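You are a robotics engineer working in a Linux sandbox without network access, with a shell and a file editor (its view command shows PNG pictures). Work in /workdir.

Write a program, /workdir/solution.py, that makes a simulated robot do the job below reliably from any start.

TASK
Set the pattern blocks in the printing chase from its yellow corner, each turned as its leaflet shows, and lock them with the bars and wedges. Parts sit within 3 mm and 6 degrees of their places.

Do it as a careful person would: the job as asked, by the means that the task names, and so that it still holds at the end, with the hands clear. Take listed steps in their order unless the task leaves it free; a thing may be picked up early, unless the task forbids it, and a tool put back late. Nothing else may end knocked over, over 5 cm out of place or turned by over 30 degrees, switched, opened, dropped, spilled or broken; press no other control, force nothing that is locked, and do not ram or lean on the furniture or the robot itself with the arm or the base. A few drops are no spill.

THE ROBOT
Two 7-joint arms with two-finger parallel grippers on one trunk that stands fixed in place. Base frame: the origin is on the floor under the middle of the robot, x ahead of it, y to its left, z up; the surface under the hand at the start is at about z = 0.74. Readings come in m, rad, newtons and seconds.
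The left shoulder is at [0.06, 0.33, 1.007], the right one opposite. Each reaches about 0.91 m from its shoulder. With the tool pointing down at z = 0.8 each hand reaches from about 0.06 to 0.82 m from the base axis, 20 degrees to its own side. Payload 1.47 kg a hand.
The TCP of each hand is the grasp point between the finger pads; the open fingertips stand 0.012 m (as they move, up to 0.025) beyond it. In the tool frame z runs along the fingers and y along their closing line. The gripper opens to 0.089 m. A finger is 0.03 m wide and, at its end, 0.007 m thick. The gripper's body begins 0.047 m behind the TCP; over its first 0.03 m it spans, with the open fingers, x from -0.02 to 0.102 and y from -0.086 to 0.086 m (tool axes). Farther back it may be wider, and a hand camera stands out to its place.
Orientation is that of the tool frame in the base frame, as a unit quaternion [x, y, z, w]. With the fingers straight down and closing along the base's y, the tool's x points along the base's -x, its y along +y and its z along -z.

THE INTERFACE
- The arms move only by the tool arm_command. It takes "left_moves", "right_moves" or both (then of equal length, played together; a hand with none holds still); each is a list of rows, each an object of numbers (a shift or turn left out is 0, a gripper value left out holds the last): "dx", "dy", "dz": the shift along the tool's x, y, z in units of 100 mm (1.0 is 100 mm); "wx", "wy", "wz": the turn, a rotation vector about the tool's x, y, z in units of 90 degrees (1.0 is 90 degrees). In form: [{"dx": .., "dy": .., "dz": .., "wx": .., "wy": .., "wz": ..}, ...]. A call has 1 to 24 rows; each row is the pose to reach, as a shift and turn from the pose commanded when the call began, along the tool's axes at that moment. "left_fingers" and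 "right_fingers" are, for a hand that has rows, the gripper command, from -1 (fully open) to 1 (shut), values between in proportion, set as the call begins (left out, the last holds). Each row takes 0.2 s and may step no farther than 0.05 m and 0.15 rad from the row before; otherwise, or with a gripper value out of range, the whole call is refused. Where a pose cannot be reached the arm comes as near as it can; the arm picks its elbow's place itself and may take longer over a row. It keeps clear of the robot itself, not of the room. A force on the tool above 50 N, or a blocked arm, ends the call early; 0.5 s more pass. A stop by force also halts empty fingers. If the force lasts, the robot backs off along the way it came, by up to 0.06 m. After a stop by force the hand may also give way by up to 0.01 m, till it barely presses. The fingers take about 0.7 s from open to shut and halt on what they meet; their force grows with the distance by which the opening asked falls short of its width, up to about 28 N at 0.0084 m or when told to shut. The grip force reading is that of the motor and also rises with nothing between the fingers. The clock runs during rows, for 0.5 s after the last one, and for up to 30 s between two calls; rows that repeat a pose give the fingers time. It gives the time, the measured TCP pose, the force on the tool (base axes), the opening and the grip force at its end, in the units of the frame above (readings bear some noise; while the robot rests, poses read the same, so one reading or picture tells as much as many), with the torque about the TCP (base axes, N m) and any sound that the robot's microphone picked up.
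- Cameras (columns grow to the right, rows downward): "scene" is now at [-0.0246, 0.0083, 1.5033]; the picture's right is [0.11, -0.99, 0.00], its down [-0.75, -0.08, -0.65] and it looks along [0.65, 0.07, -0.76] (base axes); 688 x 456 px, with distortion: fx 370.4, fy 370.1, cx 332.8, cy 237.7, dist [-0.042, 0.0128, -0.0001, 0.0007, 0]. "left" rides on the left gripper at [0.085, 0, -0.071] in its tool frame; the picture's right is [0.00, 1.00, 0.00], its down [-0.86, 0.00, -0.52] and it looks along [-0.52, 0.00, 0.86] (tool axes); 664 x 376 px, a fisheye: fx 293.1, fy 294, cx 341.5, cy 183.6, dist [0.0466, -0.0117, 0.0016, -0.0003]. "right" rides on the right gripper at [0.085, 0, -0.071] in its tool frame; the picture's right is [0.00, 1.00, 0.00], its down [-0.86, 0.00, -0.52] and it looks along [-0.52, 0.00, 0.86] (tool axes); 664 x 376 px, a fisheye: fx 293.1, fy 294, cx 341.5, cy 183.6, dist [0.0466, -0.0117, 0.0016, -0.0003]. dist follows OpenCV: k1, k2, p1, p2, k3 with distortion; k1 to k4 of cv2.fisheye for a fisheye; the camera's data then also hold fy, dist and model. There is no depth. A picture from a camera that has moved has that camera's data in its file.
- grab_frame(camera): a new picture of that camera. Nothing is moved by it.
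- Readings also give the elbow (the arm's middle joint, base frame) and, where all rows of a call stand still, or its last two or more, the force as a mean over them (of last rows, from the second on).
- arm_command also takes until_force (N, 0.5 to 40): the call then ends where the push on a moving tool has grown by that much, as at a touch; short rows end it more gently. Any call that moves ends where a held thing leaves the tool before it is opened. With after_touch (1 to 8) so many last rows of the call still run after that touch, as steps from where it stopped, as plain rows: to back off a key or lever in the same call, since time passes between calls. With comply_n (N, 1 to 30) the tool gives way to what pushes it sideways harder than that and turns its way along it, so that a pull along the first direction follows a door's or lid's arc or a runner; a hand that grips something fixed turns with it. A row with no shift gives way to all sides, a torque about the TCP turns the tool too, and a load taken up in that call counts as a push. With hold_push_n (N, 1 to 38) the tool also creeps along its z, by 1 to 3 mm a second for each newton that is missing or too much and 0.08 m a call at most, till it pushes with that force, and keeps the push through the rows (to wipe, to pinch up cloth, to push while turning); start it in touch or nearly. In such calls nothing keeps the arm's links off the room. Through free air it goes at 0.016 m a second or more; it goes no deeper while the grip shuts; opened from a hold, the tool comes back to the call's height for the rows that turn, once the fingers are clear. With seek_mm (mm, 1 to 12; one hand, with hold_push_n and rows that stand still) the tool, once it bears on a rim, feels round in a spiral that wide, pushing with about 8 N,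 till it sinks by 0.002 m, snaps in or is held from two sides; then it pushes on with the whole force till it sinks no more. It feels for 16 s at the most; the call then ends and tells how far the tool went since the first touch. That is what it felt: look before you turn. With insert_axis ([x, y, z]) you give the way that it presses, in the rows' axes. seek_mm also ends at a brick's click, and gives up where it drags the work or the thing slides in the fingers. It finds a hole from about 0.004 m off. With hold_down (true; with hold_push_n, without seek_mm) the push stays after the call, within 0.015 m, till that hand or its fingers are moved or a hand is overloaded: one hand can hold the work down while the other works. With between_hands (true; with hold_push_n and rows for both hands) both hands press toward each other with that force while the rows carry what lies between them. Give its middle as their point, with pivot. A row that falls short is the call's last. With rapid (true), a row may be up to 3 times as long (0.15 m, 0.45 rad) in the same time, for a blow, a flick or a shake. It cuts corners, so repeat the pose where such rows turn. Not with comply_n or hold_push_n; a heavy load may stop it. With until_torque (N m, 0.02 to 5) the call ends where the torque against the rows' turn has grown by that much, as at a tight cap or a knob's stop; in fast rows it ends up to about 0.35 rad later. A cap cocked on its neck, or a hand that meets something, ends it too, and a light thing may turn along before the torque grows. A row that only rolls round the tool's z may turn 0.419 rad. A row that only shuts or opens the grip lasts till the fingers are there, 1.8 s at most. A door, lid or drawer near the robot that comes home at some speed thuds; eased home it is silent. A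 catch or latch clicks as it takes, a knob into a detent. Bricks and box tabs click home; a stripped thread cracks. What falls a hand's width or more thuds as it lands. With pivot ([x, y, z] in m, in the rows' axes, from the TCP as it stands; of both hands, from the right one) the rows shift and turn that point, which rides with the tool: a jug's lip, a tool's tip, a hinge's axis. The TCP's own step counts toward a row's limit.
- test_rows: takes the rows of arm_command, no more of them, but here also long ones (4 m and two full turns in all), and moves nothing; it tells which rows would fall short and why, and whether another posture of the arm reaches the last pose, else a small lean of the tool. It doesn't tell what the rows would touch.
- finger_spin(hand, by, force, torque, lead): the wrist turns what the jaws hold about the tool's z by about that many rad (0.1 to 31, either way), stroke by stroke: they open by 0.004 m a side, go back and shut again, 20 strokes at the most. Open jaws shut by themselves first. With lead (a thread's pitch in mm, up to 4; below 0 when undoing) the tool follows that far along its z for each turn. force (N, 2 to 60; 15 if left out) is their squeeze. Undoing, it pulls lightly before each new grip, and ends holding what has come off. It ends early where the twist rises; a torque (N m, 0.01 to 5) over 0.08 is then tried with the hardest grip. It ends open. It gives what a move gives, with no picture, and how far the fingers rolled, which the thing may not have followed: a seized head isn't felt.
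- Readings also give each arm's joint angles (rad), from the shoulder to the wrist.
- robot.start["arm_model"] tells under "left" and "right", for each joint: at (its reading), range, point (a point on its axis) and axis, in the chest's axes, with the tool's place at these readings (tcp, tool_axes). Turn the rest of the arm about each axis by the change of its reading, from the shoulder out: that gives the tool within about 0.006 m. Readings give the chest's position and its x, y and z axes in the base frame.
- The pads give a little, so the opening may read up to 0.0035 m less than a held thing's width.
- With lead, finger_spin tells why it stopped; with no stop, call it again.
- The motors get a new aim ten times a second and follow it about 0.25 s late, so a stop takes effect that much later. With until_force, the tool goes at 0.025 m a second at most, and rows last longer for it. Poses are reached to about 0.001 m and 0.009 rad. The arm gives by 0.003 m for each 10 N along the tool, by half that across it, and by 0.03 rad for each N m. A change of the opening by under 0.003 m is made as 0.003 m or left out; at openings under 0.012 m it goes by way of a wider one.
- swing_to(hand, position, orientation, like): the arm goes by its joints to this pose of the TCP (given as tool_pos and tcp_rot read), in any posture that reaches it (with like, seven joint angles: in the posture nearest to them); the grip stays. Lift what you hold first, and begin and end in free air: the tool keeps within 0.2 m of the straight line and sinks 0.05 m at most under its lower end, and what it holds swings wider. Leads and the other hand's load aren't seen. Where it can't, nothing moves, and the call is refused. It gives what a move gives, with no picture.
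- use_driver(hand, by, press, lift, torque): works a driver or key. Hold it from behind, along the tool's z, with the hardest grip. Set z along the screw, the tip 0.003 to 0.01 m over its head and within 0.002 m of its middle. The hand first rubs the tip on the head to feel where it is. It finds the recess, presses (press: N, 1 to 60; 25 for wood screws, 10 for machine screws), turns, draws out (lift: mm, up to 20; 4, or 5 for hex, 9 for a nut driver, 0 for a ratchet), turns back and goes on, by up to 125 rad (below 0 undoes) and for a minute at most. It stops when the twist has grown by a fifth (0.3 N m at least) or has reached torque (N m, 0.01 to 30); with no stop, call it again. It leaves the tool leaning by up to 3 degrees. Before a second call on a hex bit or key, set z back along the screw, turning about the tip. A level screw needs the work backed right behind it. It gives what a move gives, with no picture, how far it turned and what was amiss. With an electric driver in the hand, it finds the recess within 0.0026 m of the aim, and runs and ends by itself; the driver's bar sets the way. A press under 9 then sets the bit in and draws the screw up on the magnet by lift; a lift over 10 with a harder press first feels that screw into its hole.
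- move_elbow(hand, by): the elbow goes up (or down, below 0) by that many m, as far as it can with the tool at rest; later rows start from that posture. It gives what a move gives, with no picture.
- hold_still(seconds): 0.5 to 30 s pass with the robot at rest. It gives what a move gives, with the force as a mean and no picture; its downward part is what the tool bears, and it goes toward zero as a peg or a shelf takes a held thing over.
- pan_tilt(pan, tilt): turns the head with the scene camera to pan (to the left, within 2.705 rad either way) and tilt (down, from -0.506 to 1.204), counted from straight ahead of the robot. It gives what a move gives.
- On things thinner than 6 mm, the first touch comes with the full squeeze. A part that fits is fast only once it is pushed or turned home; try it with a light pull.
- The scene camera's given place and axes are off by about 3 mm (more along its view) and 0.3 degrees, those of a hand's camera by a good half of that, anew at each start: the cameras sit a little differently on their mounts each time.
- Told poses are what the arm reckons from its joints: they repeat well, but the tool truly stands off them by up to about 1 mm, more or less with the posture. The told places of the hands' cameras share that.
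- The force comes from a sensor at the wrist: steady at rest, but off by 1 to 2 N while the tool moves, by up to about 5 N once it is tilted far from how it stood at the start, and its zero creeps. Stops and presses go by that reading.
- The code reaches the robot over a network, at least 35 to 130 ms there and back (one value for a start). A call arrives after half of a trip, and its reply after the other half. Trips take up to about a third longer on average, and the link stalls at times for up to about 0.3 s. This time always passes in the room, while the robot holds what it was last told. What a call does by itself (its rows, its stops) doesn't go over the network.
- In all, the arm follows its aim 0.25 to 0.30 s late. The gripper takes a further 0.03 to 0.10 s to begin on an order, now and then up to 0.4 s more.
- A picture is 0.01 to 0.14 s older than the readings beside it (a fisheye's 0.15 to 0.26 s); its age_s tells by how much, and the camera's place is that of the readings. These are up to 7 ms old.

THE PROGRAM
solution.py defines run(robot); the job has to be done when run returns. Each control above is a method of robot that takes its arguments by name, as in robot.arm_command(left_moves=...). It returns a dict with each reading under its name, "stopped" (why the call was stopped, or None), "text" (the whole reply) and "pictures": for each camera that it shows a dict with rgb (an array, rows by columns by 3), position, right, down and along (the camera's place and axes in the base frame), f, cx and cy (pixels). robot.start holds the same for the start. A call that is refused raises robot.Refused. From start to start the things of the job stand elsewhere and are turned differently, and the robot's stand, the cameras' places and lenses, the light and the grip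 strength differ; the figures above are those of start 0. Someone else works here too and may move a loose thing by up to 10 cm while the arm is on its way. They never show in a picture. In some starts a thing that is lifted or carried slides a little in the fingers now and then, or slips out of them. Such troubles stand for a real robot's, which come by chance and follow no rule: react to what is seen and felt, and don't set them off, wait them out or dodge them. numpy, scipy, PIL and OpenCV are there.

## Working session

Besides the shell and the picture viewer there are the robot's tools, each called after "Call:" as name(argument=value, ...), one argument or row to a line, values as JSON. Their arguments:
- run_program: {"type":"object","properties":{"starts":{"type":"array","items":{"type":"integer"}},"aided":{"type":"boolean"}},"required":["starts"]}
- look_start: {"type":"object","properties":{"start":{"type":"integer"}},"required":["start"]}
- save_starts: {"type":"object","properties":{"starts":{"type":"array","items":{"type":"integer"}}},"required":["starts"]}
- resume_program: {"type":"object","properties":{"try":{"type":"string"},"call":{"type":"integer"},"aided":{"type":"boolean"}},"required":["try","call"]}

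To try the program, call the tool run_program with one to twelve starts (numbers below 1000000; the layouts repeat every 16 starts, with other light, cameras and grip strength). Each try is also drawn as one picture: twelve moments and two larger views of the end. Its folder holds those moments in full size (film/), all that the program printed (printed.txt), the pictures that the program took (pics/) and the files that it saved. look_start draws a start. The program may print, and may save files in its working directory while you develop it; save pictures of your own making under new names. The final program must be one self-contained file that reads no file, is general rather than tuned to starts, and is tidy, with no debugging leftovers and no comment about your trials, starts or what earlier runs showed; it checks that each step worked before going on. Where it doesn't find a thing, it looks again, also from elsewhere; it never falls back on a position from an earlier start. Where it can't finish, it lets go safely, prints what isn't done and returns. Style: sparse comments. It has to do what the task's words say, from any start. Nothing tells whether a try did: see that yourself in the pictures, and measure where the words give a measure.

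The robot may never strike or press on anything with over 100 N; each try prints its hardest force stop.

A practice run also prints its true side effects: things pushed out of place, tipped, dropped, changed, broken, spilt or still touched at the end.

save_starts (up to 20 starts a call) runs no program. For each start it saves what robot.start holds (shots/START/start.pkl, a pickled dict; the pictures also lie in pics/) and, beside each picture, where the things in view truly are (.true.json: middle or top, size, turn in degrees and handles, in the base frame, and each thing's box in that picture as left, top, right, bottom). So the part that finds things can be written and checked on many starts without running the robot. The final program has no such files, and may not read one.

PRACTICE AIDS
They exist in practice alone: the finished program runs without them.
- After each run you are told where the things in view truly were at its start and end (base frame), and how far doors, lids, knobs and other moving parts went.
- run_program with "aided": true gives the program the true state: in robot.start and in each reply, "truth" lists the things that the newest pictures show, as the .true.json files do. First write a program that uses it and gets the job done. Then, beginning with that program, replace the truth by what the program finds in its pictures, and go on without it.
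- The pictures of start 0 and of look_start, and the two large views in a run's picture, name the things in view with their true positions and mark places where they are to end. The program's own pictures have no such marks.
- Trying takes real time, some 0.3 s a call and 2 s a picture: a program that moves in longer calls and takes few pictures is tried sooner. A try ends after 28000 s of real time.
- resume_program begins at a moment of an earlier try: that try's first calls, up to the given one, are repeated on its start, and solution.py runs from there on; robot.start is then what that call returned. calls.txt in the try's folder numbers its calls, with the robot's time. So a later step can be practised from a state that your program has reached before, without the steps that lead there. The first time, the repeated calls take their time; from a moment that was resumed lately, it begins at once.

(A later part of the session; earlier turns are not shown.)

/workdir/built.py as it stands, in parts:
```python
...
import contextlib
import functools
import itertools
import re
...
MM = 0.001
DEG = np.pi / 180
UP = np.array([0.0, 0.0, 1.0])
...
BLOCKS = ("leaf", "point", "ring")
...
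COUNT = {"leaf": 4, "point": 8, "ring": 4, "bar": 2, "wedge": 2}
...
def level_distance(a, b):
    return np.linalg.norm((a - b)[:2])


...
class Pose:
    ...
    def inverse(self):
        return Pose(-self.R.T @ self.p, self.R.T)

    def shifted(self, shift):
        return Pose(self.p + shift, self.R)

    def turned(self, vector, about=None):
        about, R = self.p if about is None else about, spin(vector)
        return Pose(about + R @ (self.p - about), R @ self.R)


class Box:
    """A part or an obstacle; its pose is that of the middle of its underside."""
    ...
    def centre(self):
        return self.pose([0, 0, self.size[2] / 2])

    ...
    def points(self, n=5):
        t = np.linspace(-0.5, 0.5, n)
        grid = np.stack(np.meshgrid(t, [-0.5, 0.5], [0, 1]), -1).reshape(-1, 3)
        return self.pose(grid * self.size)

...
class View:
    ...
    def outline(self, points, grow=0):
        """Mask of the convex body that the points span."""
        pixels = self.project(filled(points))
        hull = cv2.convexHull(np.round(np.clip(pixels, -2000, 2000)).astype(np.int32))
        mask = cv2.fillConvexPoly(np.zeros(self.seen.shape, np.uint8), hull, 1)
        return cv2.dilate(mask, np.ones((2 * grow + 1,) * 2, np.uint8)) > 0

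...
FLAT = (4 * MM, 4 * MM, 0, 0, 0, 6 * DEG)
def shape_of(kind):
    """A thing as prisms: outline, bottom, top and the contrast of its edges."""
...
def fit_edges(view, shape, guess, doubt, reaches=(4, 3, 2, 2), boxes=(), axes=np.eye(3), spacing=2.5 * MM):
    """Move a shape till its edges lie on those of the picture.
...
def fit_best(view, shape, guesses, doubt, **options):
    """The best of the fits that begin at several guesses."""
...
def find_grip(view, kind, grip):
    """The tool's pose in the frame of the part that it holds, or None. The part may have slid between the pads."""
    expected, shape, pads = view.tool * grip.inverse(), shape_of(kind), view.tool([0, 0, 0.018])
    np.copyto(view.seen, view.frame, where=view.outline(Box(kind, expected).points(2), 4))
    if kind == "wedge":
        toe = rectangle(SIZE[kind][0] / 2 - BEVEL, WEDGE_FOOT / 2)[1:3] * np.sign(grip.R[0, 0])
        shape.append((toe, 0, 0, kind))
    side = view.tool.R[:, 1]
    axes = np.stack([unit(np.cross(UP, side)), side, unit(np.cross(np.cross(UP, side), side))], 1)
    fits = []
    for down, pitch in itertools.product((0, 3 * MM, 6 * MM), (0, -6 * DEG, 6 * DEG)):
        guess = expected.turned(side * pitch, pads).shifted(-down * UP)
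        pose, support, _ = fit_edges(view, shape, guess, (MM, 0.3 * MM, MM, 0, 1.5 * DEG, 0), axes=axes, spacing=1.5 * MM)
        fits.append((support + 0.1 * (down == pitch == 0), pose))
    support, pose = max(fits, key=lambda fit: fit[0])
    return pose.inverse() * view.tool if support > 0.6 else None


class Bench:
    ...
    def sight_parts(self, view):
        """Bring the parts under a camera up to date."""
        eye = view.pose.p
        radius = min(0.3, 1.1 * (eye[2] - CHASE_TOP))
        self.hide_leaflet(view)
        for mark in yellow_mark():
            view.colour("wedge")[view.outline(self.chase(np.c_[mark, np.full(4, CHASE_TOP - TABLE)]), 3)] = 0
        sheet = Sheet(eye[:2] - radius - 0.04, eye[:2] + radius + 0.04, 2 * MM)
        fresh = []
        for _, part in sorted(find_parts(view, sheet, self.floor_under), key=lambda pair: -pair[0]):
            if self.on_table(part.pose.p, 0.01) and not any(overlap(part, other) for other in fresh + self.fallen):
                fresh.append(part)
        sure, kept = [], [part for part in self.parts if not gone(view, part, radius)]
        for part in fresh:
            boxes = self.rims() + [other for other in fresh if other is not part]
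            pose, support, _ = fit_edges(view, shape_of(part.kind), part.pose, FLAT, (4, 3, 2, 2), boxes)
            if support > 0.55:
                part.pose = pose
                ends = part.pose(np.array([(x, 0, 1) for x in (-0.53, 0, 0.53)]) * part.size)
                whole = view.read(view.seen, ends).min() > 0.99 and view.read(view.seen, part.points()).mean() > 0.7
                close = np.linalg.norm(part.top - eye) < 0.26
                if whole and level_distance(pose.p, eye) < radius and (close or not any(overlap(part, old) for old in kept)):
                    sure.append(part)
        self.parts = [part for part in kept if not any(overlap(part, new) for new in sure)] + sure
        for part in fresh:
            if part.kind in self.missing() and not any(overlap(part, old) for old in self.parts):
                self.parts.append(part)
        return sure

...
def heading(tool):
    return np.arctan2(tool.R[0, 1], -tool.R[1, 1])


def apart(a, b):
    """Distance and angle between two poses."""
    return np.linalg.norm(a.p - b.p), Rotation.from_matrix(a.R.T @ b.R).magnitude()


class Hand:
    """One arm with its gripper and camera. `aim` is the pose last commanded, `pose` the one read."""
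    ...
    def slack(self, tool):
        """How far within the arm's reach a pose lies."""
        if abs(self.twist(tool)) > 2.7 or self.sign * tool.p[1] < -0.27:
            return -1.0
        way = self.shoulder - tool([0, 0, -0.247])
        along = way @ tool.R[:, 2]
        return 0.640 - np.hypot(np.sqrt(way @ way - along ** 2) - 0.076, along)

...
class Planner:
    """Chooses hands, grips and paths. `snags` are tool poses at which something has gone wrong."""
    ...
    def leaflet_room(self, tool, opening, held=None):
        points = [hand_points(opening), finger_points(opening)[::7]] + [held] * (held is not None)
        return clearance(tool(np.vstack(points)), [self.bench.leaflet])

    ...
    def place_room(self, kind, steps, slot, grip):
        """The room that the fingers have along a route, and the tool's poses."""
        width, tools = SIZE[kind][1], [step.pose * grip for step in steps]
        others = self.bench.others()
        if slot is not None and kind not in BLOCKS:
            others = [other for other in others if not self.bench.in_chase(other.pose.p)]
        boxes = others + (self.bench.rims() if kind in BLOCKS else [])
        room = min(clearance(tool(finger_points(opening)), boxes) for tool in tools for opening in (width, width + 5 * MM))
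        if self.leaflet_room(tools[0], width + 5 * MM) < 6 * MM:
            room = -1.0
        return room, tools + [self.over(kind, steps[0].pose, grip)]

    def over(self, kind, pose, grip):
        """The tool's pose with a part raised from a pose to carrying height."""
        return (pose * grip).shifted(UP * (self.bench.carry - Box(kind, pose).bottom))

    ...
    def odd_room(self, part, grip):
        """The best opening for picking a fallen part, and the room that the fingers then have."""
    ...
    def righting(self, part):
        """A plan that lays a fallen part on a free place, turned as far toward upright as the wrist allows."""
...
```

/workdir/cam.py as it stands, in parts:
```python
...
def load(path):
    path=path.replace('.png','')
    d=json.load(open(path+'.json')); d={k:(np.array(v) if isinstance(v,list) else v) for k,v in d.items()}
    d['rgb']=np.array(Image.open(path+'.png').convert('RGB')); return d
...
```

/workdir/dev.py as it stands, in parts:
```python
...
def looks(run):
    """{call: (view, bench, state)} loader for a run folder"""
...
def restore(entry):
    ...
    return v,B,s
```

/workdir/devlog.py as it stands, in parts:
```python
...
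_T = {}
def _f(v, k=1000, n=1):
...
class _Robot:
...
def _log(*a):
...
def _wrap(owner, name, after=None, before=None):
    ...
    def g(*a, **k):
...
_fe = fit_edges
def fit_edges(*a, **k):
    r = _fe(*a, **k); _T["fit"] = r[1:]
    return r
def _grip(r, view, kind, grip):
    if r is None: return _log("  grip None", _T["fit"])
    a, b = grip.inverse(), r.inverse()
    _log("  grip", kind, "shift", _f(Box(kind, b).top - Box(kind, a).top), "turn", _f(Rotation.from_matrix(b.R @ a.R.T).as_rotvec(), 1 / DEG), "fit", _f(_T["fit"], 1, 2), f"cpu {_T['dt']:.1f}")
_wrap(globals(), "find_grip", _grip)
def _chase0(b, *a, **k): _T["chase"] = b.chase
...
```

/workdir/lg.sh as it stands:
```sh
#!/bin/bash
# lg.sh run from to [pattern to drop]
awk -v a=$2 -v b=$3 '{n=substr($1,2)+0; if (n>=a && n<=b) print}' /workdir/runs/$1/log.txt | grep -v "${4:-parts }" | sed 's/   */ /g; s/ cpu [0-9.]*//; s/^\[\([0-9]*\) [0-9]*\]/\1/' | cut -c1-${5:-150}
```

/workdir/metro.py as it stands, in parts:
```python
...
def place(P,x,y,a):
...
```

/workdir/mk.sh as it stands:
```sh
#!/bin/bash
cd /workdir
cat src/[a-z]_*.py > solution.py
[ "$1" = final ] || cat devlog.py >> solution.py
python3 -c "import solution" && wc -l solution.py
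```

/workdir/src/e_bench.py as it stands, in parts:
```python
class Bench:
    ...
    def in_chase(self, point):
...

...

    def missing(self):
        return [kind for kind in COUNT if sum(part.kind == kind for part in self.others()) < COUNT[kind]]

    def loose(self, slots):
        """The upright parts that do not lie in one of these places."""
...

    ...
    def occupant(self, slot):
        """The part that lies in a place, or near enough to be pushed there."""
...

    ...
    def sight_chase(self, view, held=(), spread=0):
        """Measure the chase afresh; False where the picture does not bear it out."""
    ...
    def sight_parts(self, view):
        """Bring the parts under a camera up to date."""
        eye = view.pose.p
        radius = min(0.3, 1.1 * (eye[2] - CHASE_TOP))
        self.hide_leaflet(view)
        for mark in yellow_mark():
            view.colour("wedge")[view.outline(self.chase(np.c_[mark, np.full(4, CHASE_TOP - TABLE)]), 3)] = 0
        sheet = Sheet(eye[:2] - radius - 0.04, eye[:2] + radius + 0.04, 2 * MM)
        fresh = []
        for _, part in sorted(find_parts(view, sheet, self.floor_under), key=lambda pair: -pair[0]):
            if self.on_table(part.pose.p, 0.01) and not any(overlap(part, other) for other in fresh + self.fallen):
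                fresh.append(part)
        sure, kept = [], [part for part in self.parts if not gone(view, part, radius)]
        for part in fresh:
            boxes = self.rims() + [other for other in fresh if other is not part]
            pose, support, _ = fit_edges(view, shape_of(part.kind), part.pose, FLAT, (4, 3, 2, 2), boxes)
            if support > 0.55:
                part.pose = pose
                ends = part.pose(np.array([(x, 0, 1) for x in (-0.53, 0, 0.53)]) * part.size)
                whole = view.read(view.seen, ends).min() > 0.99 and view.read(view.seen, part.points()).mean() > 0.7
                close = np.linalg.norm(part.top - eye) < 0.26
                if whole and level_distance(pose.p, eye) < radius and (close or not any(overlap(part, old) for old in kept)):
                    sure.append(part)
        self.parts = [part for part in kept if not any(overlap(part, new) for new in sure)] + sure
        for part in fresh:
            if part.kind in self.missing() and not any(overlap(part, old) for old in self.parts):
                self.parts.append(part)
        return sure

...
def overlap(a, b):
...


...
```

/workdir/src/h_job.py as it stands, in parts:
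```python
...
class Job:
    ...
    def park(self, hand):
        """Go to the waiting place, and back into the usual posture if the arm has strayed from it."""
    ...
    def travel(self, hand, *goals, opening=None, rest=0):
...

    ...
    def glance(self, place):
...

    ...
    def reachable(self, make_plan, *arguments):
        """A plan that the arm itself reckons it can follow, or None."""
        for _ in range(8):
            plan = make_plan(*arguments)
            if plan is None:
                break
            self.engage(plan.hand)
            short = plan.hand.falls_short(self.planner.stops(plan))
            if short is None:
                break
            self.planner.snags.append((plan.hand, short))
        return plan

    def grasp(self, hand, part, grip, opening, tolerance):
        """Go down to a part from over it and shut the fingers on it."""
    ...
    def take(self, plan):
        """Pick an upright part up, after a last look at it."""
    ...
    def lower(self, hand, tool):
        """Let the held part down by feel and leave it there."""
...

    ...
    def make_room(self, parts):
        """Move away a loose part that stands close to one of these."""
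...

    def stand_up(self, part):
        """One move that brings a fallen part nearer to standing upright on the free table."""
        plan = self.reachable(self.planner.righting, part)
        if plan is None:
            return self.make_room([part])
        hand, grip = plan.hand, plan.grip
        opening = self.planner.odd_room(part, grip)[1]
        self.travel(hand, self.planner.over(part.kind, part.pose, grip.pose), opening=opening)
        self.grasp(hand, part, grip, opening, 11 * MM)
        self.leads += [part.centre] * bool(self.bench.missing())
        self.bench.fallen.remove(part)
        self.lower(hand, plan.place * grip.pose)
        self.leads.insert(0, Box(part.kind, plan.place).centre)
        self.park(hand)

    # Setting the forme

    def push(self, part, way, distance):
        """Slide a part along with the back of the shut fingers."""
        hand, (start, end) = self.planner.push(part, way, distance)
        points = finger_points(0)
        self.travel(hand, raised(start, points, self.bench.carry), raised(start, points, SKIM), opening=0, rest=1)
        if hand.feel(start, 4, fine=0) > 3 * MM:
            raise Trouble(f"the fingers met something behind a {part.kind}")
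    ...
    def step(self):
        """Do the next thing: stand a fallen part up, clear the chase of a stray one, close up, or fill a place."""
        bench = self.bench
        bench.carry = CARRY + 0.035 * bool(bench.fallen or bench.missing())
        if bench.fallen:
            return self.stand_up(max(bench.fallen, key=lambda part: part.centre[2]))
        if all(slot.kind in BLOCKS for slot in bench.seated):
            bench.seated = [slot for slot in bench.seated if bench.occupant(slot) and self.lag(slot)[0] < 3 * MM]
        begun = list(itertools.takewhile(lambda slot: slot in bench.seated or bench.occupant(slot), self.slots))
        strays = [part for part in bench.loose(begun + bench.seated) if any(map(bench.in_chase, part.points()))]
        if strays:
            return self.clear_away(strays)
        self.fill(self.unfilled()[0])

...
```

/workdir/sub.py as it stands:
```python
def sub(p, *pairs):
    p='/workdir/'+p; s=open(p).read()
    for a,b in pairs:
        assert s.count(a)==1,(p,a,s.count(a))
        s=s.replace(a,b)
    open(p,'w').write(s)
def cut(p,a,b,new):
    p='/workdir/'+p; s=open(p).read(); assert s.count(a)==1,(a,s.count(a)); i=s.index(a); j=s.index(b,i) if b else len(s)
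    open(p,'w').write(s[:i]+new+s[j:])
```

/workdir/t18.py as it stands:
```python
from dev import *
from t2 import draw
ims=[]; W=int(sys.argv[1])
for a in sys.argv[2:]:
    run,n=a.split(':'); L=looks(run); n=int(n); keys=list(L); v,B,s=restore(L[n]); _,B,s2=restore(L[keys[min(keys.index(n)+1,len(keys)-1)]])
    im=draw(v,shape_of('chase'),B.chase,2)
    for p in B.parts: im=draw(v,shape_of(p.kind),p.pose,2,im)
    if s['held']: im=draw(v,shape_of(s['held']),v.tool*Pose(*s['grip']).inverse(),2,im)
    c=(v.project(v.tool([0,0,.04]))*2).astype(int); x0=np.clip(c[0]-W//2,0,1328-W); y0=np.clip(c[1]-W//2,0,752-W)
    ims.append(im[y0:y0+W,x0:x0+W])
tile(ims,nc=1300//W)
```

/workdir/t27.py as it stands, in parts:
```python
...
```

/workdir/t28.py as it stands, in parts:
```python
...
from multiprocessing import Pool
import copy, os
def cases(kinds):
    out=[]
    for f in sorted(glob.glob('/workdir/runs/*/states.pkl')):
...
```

View /workdir/v/a.png

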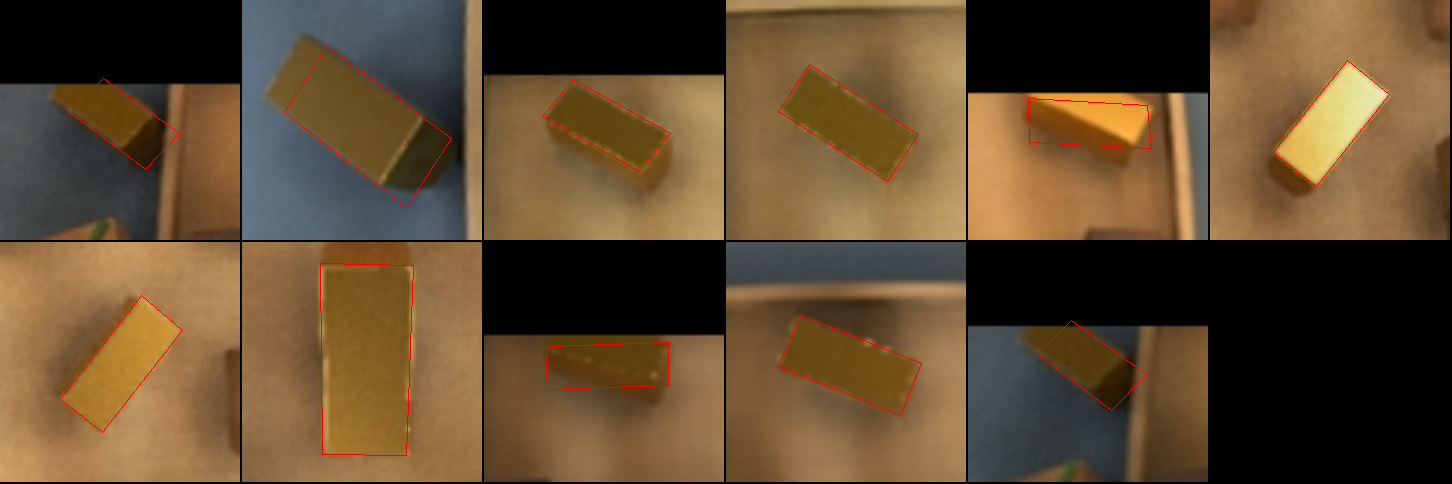

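```bash
cd /workdir && python3 - <<'E'
from sub import *
sub('src/e_bench.py',('''            pose, support, _ = fit_edges(view, shape_of(part.kind), part.pose, FLAT, (4, 3, 2, 2), boxes)
            if support > 0.55:''','''            guesses = [part.pose * Pose((x * MM, 0, 0)) for x in ((0, -6, 6) if part.kind == "wedge" else (0,))]
            pose, support, _ = fit_best(view, shape_of(part.kind), guesses, FLAT, boxes=boxes)
            if support > 0.55:'''))
E
OMP_NUM_THREADS=1 python3 t35.py | grep True; echo; ./lg.sh 014_start14 476 492 "parts \|chase" 130; echo; ./lg.sh 014_start15 108 140 "parts \|chase\|forme" 150; echo;  ./lg.sh 014_start17 288 312 "chase" 260; echo; ./lg.sh 014_start20 62 76 "chase\|forme" 150;  ./lg.sh 014_start20 104 128 "chase\|forme" 150
```

```text
008_start2:9 sure True d 14 1 dist 0.19
009_start6:9 sure True d 204 45 dist 0.16
009_start6:11 sure True d 202 44 dist 0.05
009_start7:14 sure True d 34 38 dist 0.11
009_start7:16 sure True d 34 38 dist 0.07
009_start7:30 sure True d 34 39 dist 0.07
009_start9:11 sure True d 405 18 dist 0.06
014_start18:9 sure True d 14 1 dist 0.19

476 feel l g4 short 0.0 err (0.2,-0.3,-0.1) F (0.3,-1.0,0.7) op 25.6 
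477 fingers 0 -> 16.8 F (0.3,-0.8,1.0)
480 grip wedge shift (0.6,-0.2,0.1) turn (-0.0,-0.7,-0.0) fit (0.57,1.00)
482 feel l g4 short 0.0 err (0.0,-0.3,0.0) F (0.4,-0.7,-0.7) op 16.8 
483 feel l g2.5 short 0.0 err (-0.8,-0.5,-0.1) F (-1.8,-0.3,-0.8) op 16.8 
484 feel l g5 short 3.7 err (-1.0,-1.2,3.4) F (-2.5,-0.7,-1.2) op 16.8 STOP
484 !! Trouble in lay the wedge met something on its way
487 grip wedge shift (-0.0,-0.0,0.2) turn (-0.0,0.3,-0.0) fit (0.41,1.00)
489 feel l g4 short 0.0 err (-0.1,0.5,0.2) F (0.3,-0.6,-0.9) op 16.8 
490 feel l g2.5 short 0.0 err (-0.6,0.1,0.2) F (-1.5,0.0,-0.1) op 16.8 
491 feel l g5 short 0.0 err (-0.9,-0.1,0.6) F (-2.4,-1.2,-0.2) op 16.8 
492 feel l g2.5 short 3.2 err (-1.1,-3.0,0.1) F (-0.8,-1.3,-0.2) op 16.8 STOP

110 same (-0.1,-0.5,0.0) -0.2 true-est (0.3,-0.2,0.0)
112 feel l g4 short 0.0 err (-0.3,-0.2,-0.6) F (0.0,0.0,0.0) op 45.5 
113 fingers 0 -> 36.0 F (-0.1,-0.2,-0.1)
116 grip point shift (1.1,-0.1,-0.3) turn (0.0,-0.6,-0.0) fit (0.36,1.00)
116 !! Trouble in lay the point has slid too far in the fingers
118 grip point shift (0.4,0.1,-0.5) turn (0.0,0.0,-0.0) fit (0.49,1.00)
118 !! Trouble in lay the point has slid too far in the fingers
118 RECOVER at (710.6,73.1,870.5) point
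121 grip point shift (-0.1,-0.1,0.2) turn (0.0,0.1,-0.0) fit (0.59,1.00)
123 feel l g3 short 1.6 err (-0.0,0.2,1.6) F (0.2,-0.2,0.3) op 36.0 STOP
124 fingers 41 -> 40.9 F (0.2,-0.1,-0.1)
125 EXAMINE (717.4,72.1,851.7)
133 examined: missing [] fallen []
133 EXAMINE (450.0,0.0,740.0)

288 feel l g4 short 0.0 err (0.2,0.6,0.7) F (-0.4,-0.1,-0.6) op 36.0 
289 feel l g2.5 short 0.0 err (-0.9,0.3,0.2) F (-1.7,0.3,-0.9) op 36.0 
290 fingers 41 -> 40.9 F (-0.2,-0.1,-0.3)
291 push 17.0 (-0.2,-1.0,0.0)
293 feel l g4 short 0.0 err (-0.4,0.2,0.4) F (-0.2,0.0,-0.3) op 0.0 
294 feel l g3 short 0.0 err (-0.0,0.5,-0.0) F (-0.4,0.9,-0.2) op 0.0 
298 parts 48322 sure 6
298 forme -0.9,0.4,0 -0.6,0.3,-0 -0.7,-0.7,-0? 0.3,0.0,0? -1.0,0.2,0 -0.3,0.6,-0? 0.1,0.7,0? 0.3,0.4,1? -0.2,0.8,-0 - - 0.5,-0.0,1? -0.5,0.5,-0
298 CLEAR ['ring (634.2,60.8,761.2) up (0.00,0.00,1.00) true-est (5.8,-6.8,0.8)'] None
298 !! Trouble in step the fingers have no room for a grip
298 RECOVER at (686.7,108.4,855.2) None
299 EXAMINE (693.3,106.7,836.4)
307 parts 48422 sure 10
307 parts 48422 sure 6
307 parts 48422 sure 2
307 parts 48422 sure 10
307 search 0.80 ring (632.4,47.9,790.2) up (0.05,-0.10,0.99) true-est (7.6,6.1,-28.2)
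307 search 0.79 ring (632.8,47.9,791.0) up (0.07,-0.09,0.99) true-est (7.2,6.1,-29.0)
307 examined: missing [] fallen []
309 parts 48422 sure 8
309 forme 0.0,-0.8,0? 0.1,-0.2,0? 0.3,-0.0,0 0.3,0.0,0? -0.6,0.4,0 -0.3,0.4,-0 0.3,0.2,-0 -0.0,0.4,2? -0.5,-0.4,0 -0.2,-0.1,-0 0.3,-0.1,0 0.2,-0.6,1? 0.2,0.2,0
311 parts 48422 sure 8
311 forme 0.0,-0.8,0? 0.1,-0.2,0? 0.3,0.1,0 0.3,0.0,0? -0.6,0.5,0 -0.2,0.5,-0 0.4,0.4,-0 -0.0,0.4,2? -0.4,-0.4,0 -0.1,-0.0,0 0.4,0.1,0 0.2,-0.6,1? 0.4,0.4,1
311 PLAN point block 4,2 left direct score 3.47 of 2 (724.3,315.3,746.0)y91.2 head 1 tilt 20

64 parts 48422 sure 5
64 same (0.9,0.5,0.0) -0.1 true-est (-0.9,0.3,0.0)
66 feel r g4 short 0.0 err (-0.1,-0.9,0.1) F (-0.2,0.7,0.3) op 45.2 
67 fingers 0 -> 36.0 F (-0.2,0.5,0.5)
70 grip None (np.float64(0.358974358974359), np.float64(1.0))
70 !! Trouble in lay the point in the fingers cannot be made out
72 grip point shift (0.4,0.2,0.1) turn (0.0,-0.6,0.0) fit (0.40,1.00)
74 feel r g4 short 0.0 err (-0.2,0.2,-0.1) F (-0.1,0.8,-0.1) op 36.0 
75 feel r g2.5 short 1.6 err (0.4,1.6,-0.1) F (0.3,1.2,-0.1) op 36.0 STOP
76 fingers 41 -> 40.9 F (-0.1,0.8,0.0)
108 parts 48422 sure 6
108 same (-1.1,0.1,0.0) 0.0 true-est (-0.5,0.2,0.0)
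110 feel r g4 short 0.0 err (-0.0,-0.3,-0.0) F (0.2,0.1,0.2) op 44.7 
111 fingers 0 -> 0.0 F (0.0,0.1,0.3)
112 fingers 45 -> 44.7 F (0.1,0.1,0.2)
112 !! Trouble in grasp the fingers missed a point
112 RECOVER at (566.6,-312.2,788.2) None
113 EXAMINE (573.5,-312.2,769.4)
122 parts 47422 sure 0
122 parts 48422 sure 7
122 parts 48422 sure 6
122 parts 48422 sure 4
122 search 1.25 point (669.5,-311.4,760.0) up (0.00,0.00,1.00) true-est (-0.5,-0.6,0.0)
122 examined: missing [] fallen []
122 PLAN point block 2,1 right direct score 3.83 of 6 (668.1,-311.2,746.0)y-2.0 head -2 tilt 20
125 parts 48422 sure 5
125 same (0.8,-0.0,0.0) -0.3 true-est (0.0,-0.8,0.0)
127 feel r g4 short 0.0 err (-0.1,-0.3,0.5) F (0.6,-0.3,0.4) op 44.7 
128 fingers 0 -> 36.0 F (0.1,0.0,0.1)
```

```bash
cd /workdir && python3 t27.py 014_start20:70 014_start15:116 && cp v/a.png v/b.png && python3 t18.py 1 014_start17:298 2>&1 | tail -3; python3 - <<'E'
from PIL import Image
a=Image.open('/workdir/v/a.png'); b=Image.open('/workdir/v/b.png'); b=b.resize((b.width*2//3,b.height*2//3))
W=Image.new('RGB',(max(a.width,b.width),a.height+b.height)); W.paste(b,(0,0)); W.paste(a,(0,b.height)); W.save('/workdir/v/a.png'); print(W.size)
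E
```

```text
(3900, 404)
```

View /workdir/v/a.png

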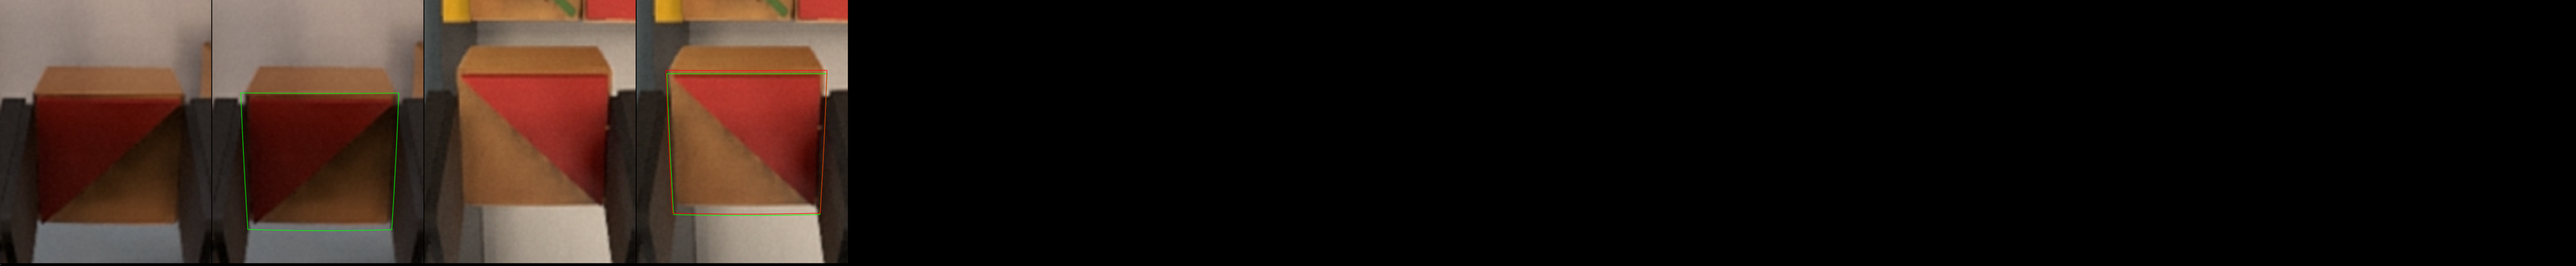

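```bash
cd /workdir && python3 - <<'E'
from sub import *
sub('src/d_find.py',('''    np.copyto(view.seen, view.frame, where=view.outline(Box(kind, expected).points(2), 4))
''','''    view = copy.copy(view)
    view.seen, view.level = view.frame, np.median(view.rgb[view.outline(Box(kind, expected).points(2))]) + 15
'''))
sub('src/a_model.py',('import functools\n','import copy\nimport functools\n'))
sub('src/e_bench.py',('''                ends = part.pose(np.array([(x, 0, 1) for x in (-0.53, 0, 0.53)]) * part.size)
''','''                ends = part.top + np.outer([-1, 0, 1], pose.R[:, 0]) * (part.size[0] / 2 + (8 if part.kind == "wedge" else 2) * MM)
'''))
sub('src/g_plan.py',('''        if self.leaflet_room(tools[0], width + 5 * MM) < 6 * MM:
            room = -1.0
        return room, tools''','''        return min(room, self.leaflet_room(tools[0], width + 5 * MM) - 6 * MM), tools'''))
sub('devlog.py',('''    r = _fe(*a, **k); _T["fit"] = r[1:]
''','''    r = _fe(*a, **k); _T["fit"] = r[1:]; _T["fits"] = (_T.get("fits", []) + [r[1]])[-9:]
'''),('''_log("  grip None", _T["fit"])''','''_log("  grip None", _f(_T["fits"], 1, 2))'''),('''"fit", _f(_T["fit"], 1, 2), f"cpu {_T['dt']:.1f}")
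_wrap(globals(), "find_grip"''','''"fit", _f([_T["fits"][0], max(_T["fits"])], 1, 2), f"cpu {_T['dt']:.1f}")
_wrap(globals(), "find_grip"'''))
E
cat > t36.py <<'E'
from t28 import *
import built
F=[]; _fe=built.fit_edges
def fe(*a,**k):
    r=_fe(*a,**k); F.append(r[1]); return r
built.fit_edges=fe
def sup(c):
    run,n=c; v,B,s=restore(looks(run)[n]); g=Pose(*s['grip']); kind=s['held']; F.clear(); r=find_grip(v,kind,g); a=max(F[0]+.1,*F[1:])
    d=np.linalg.norm((g.inverse()).p-r.inverse().p)*1000 if r else -1
    exp=(v.tool*g.inverse()).turned(v.tool.R[:,1]*20*DEG, v.tool([0,0,.018])).shifted(UP*8*MM); F.clear(); find_grip(v,kind,exp.inverse()*v.tool)
    return kind,a,max(F[0]+.1,*F[1:]),d
if __name__=='__main__':
    C=cases(list(COUNT))
    with Pool(2) as P: R=P.map(sup,C,chunksize=8)
    for k in COUNT:
        A=np.array([r[1:] for r in R if r[0]==k]); print(k,len(A),'good',np.percentile(A[:,0],[0,2,10,50]),'bad',np.percentile(A[:,1],[10,50,90,100]),'shift',np.percentile(A[:,2],[50,90,98,100]))
    print([(c,r[0],round(r[1],2),round(r[3],1)) for c,r in zip(C,R) if r[1]<.68 or r[3]>3.5])
E
OMP_NUM_THREADS=1 python3 t36.py; head -c 900 t18.py
```

```text
leaf 64 good [0.94 0.98 1.   1.06] bad [0.4  0.46 0.54 0.74] shift [0.53 1.15 4.02 6.58]
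point 138 good [0.79 0.86 0.92 1.  ] bad [0.48 0.59 0.69 0.77] shift [0.52 1.17 4.46 6.28]
ring 75 good [0.61 0.81 0.98 1.07] bad [0.49 0.57 0.64 0.75] shift [0.73 1.26 1.86 2.57]
bar 33 good [0.73 0.74 0.76 0.84] bad [0.42 0.54 0.7  0.81] shift [0.98 2.07 2.89 3.11]
wedge 77 good [0.83 0.85 0.94 1.  ] bad [0.64 0.72 0.81 0.84] shift [0.51 1.1  1.58 1.68]
[(('008_start0', 279), 'point', np.float64(0.95), np.float64(5.1)), (('008_start1', 41), 'point', np.float64(0.92), np.float64(3.5)), (('008_start2', 24), 'leaf', np.float64(1.0), np.float64(6.6)), (('008_start2', 180), 'point', np.float64(0.96), np.float64(4.3)), (('010_start3', 415), 'ring', np.float64(0.61), np.float64(0.7)), (('011_start12', 489), 'point', np.float64(0.96), np.float64(4.9)), (('014_start11', 331), 'leaf', np.float64(1.0), np.float64(4.5)), (('014_start14', 72), 'point', np.float64(0.94), np.float64(6.3))]
from dev import *
from t2 import draw
ims=[]; W=int(sys.argv[1])
for a in sys.argv[2:]:
    run,n=a.split(':'); L=looks(run); n=int(n); keys=list(L); v,B,s=restore(L[n]); _,B,s2=restore(L[keys[min(keys.index(n)+1,len(keys)-1)]])
    im=draw(v,shape_of('chase'),B.chase,2)
    for p in B.parts: im=draw(v,shape_of(p.kind),p.pose,2,im)
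    if s['held']: im=draw(v,shape_of(s['held']),v.tool*Pose(*s['grip']).inverse(),2,im)
    c=(v.project(v.tool([0,0,.04]))*2).astype(int); x0=np.clip(c[0]-W//2,0,1328-W); y0=np.clip(c[1]-W//2,0,752-W)
    ims.append(im[y0:y0+W,x0:x0+W])
tile(ims,nc=1300//W)
```

```bash
cd /workdir && cat > t37.py <<'E'
from t28 import *
import built
F=[]; _fe=built.fit_edges
def fe(*a,**k):
    r=_fe(*a,**k); F.append(r[1]); return r
built.fit_edges=fe
def sup(c):
    run,n=c; v,B,s=restore(looks(run)[n]); g=Pose(*s['grip']); kind=s['held']; F.clear(); r=find_grip(v,kind,g)
    tr=s['truth'] or []; tr=tr.get('things',[]) if isinstance(tr,dict) else tr
    e0=Box(kind,v.tool*g.inverse()); 
    c_=[t for t in tr if 'centre' in t and t['name'].startswith(kind) and np.linalg.norm(np.array(t['centre'])-e0.centre)<.015]
    if not c_ or r is None: return None
    e1=Box(kind,v.tool*r.inverse()); t=np.array(c_[0]['centre'])
    return c,kind,(t-e0.centre)*1000,(t-e1.centre)*1000,c_[0].get('tilt'),round(e1.pose.lean/DEG,1),np.array(F)
if __name__=='__main__':
    with Pool(2) as P: R=[r for r in P.map(sup,cases(BLOCKS),chunksize=8) if r]
    A=np.array([r[2] for r in R]); Bq=np.array([r[3] for r in R]); print(len(R),A.std(0),Bq.std(0))
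    for r in R:
        if abs(r[2][2])>2 or abs(r[3][2])>2: print(*r)
E
OMP_NUM_THREADS=1 python3 t37.py | cut -c1-200; python3 t18.py 600 014_start17:298
```

```text
261 [0.74 0.79 1.  ] [0.72 0.79 1.01]
('008_start0', 161) point [ 0.08 -0.76 -0.03] [ 0.49 -1.07  2.14] 0 0.6 [0.74 0.74 0.78 0.91 0.85 0.74 0.74 0.68 0.54]
('008_start0', 238) point [0.23 0.46 0.04] [1.05 0.62 2.59] 0 0.8 [0.76 0.77 0.72 0.95 0.87 0.82 0.79 0.85 0.69]
('008_start0', 279) point [-0.25 -0.08 -5.15] [-0.    0.43 -0.13] 2 0.5 [0.82 0.49 0.71 0.92 0.9  0.81 0.95 0.94 0.74]
('008_start0', 319) leaf [ 0.4  -0.9  -2.25] [ 0.54 -0.1  -1.1 ] 3 0.9 [0.93 0.91 0.7  0.97 0.99 0.57 0.84 0.97 0.69]
('008_start1', 47) point [ 0.49 -2.25 -3.51] [ 0.56 -2.27 -3.37] 2 0.0 [0.87 0.81 0.83 0.81 0.86 0.83 0.76 0.56 0.62]
('008_start1', 96) leaf [-1.01  0.3  -2.1 ] [-1.34  0.45 -1.22] 4 0.0 [0.87 0.9  0.74 0.94 0.91 0.67 0.83 0.96 0.63]
('008_start2', 180) point [-0.64  0.1  -0.6 ] [1.53 0.49 3.07] 0 0.0 [0.78 0.73 0.72 0.91 0.91 0.79 0.96 0.95 0.76]
('008_start5', 194) ring [-0.78 -0.1  -3.9 ] [-0.37  1.73 -2.33] 3 1.3 [0.87 0.78 0.58 0.94 0.89 0.66 0.77 0.94 0.63]
('010_start3', 404) ring [ 3.77 -1.52  5.11] [ 3.11 -2.3   4.65] 11 1.2 [0.69 0.67 0.52 0.44 0.58 0.47 0.45 0.39 0.38]
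('010_start3', 409) ring [ 3.19 -1.6   5.05] [ 3.49 -1.46  4.62] 12 1.1 [0.75 0.56 0.75 0.56 0.47 0.51 0.49 0.4  0.42]
('010_start3', 415) ring [ 2.78 -2.35  6.22] [ 3.44 -2.32  5.82] 11 1.2 [0.51 0.48 0.54 0.39 0.32 0.44 0.39 0.37 0.37]
('011_start12', 136) leaf [ 0.63 -3.09 -0.64] [ 0.2  -2.94  2.05] 1 0.6 [0.76 0.66 0.76 0.94 0.81 0.67 0.8  0.8  0.44]
('011_start12', 358) point [ 0.65 -0.47  0.03] [-0.6  -0.86  2.45] 0 5.3 [0.72 0.69 0.72 0.81 0.77 0.83 0.73 0.68 0.63]
('011_start12', 489) point [0.49 0.02 0.02] [1.14 0.49 4.84] 0 0.7 [0.86 0.83 0.72 0.94 0.79 0.72 0.96 0.94 0.67]
('014_start11', 105) point [-1.   -0.08 -3.03] [-1.9  -0.26 -2.04] 2 0.5 [0.9  0.83 0.79 0.88 0.88 0.74 0.78 0.83 0.58]
('014_start11', 301) point [ 0.16  0.2  -2.12] [ 0.12 -0.17 -1.85] 3 0.4 [0.97 0.95 0.78 0.97 0.99 0.72 0.64 0.64 0.59]
('014_start11', 331) leaf [-0.76 -1.01 -2.92] [-0.68 -2.3   0.74] 4 5.4 [0.81 0.94 0.61 0.94 1.   0.56 0.8  1.   0.7 ]
('014_start14', 72) point [-0.7   0.11 -0.32] [ 2.47 -0.01  4.36] 0 4.3 [0.82 0.83 0.73 0.91 0.87 0.73 0.92 0.94 0.44]
('014_start18', 82) leaf [-1.27  0.27 -2.67] [-1.42  0.55 -1.62] 4 1.0 [0.9  0.9  0.64 0.91 0.91 0.63 0.84 0.91 0.67]
```

View /workdir/v/a.png

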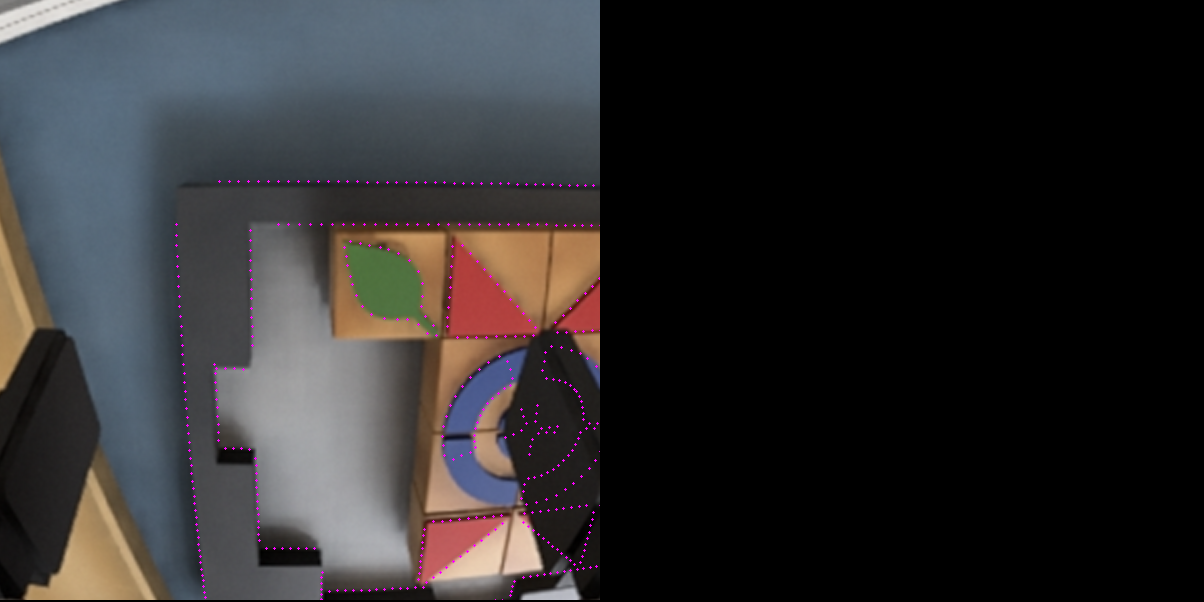

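```bash
cd /workdir && python3 - <<'E'
from sub import *
cut('src/e_bench.py','''                close = np.linalg.norm(part.top - eye) < 0.26''','''        self.parts = [part for part in kept''','''                plain = np.linalg.norm(part.top - eye) < 0.26
                clashes = [old for old in kept if overlap(part, old)]
                if any(old in placed and apart(old.pose, pose)[1] > 8 * DEG for old in clashes):
                    plain = plain and support * visible > 0.75
                if whole and level_distance(pose.p, eye) < radius and (plain or not clashes):
                    sure.append(part)
''')
sub('src/e_bench.py',('pose, support, _ = fit_best(view, shape_of(part.kind), guesses, FLAT, boxes=boxes)','pose, support, visible = fit_best(view, shape_of(part.kind), guesses, FLAT, boxes=boxes)'),
 ('''        for part in fresh:
            boxes =''','''        placed = [self.occupant(slot) for slot in self.seated if slot.kind in BLOCKS]
        for part in fresh:
            boxes ='''),
 ('''    def missing(self):''','''    def forget(self, part):
        (self.parts if part in self.parts else self.fallen).remove(part)

    def missing(self):'''))
cut('src/h_job.py','    def stand_up(self','    # Setting the forme','''    def stand_up(self, parts):
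        """One move that brings a fallen or awkward part nearer to standing upright on the free table."""
        plan = next(filter(None, (self.reachable(self.planner.righting, part) for part in parts)), None)
        if plan is None:
            return self.make_room(parts)
        hand, part, grip = plan.hand, plan.part, plan.grip
        opening = self.planner.odd_room(part, grip)[1]
        self.travel(hand, self.planner.over(part.kind, part.pose, grip.pose), opening=opening)
        self.grasp(hand, part, grip, opening, 11 * MM)
        self.leads += [part.centre] * bool(self.bench.missing())
        self.bench.forget(part)
        self.lower(hand, plan.place * grip.pose)
        self.leads.insert(0, Box(part.kind, plan.place).centre)
        self.park(hand)

''')
sub('src/h_job.py',('''            if plan is None:
                return self.make_room(parts)
            self.take(plan)''','''            if plan is None:
                self.glance(parts[0].centre)
                return self.stand_up([part for part in bench.loose(bench.seated) if part.kind == slot.kind])
            self.take(plan)'''),
 ('self.stand_up(max(bench.fallen, key=lambda part: part.centre[2]))','self.stand_up([max(bench.fallen, key=lambda part: part.centre[2])])'))
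E
cat > t38.py <<'E'
from dev import *
class Rb: start=pickle.load(open('/workdir/shots/0/start.pkl','rb'))
def t(q): return f"h{heading(q)/DEG:.0f} t{np.arctan2(q.R[2,0], -q.R[2,2])/DEG:.0f} r{np.arcsin(q.R[2,1])/DEG:.0f}"
L=looks('014_start11'); v,B,s=restore(L[sorted(L)[-1]])
H=[Hand(Rb,s) for s in ('left','right')]
for h in H: h.aim=h.home
P=Planner(B,H); part=[p for p in B.parts if not B.in_chase(p.pose.p)][0]
r=P.righting(part); print(r and (r.hand.side,r.score,r.grip.width,t(part.pose*r.grip.pose),t(r.place*r.grip.pose),r.place.R[2,2],H[0].slack(part.pose*r.grip.pose),P.odd_room(part,r.grip)))
v,B,s=restore(looks('014_start17')[298]); B.sight_chase(v); B.sight_parts(v); print(B.missing(),[q.name for q in B.seated if not B.occupant(q)])
E
python3 t38.py
```

```text
('left', np.float64(10.343296729121834), np.float64(0.04), 'h24 t15 r0', 'h-45 t15 r0', np.float64(1.0), np.float64(0.03290385202937918), (0.006, np.float64(0.054)))
[] []
```

```bash
cd /workdir && ./mk.sh
```

```text
2045 solution.py
```

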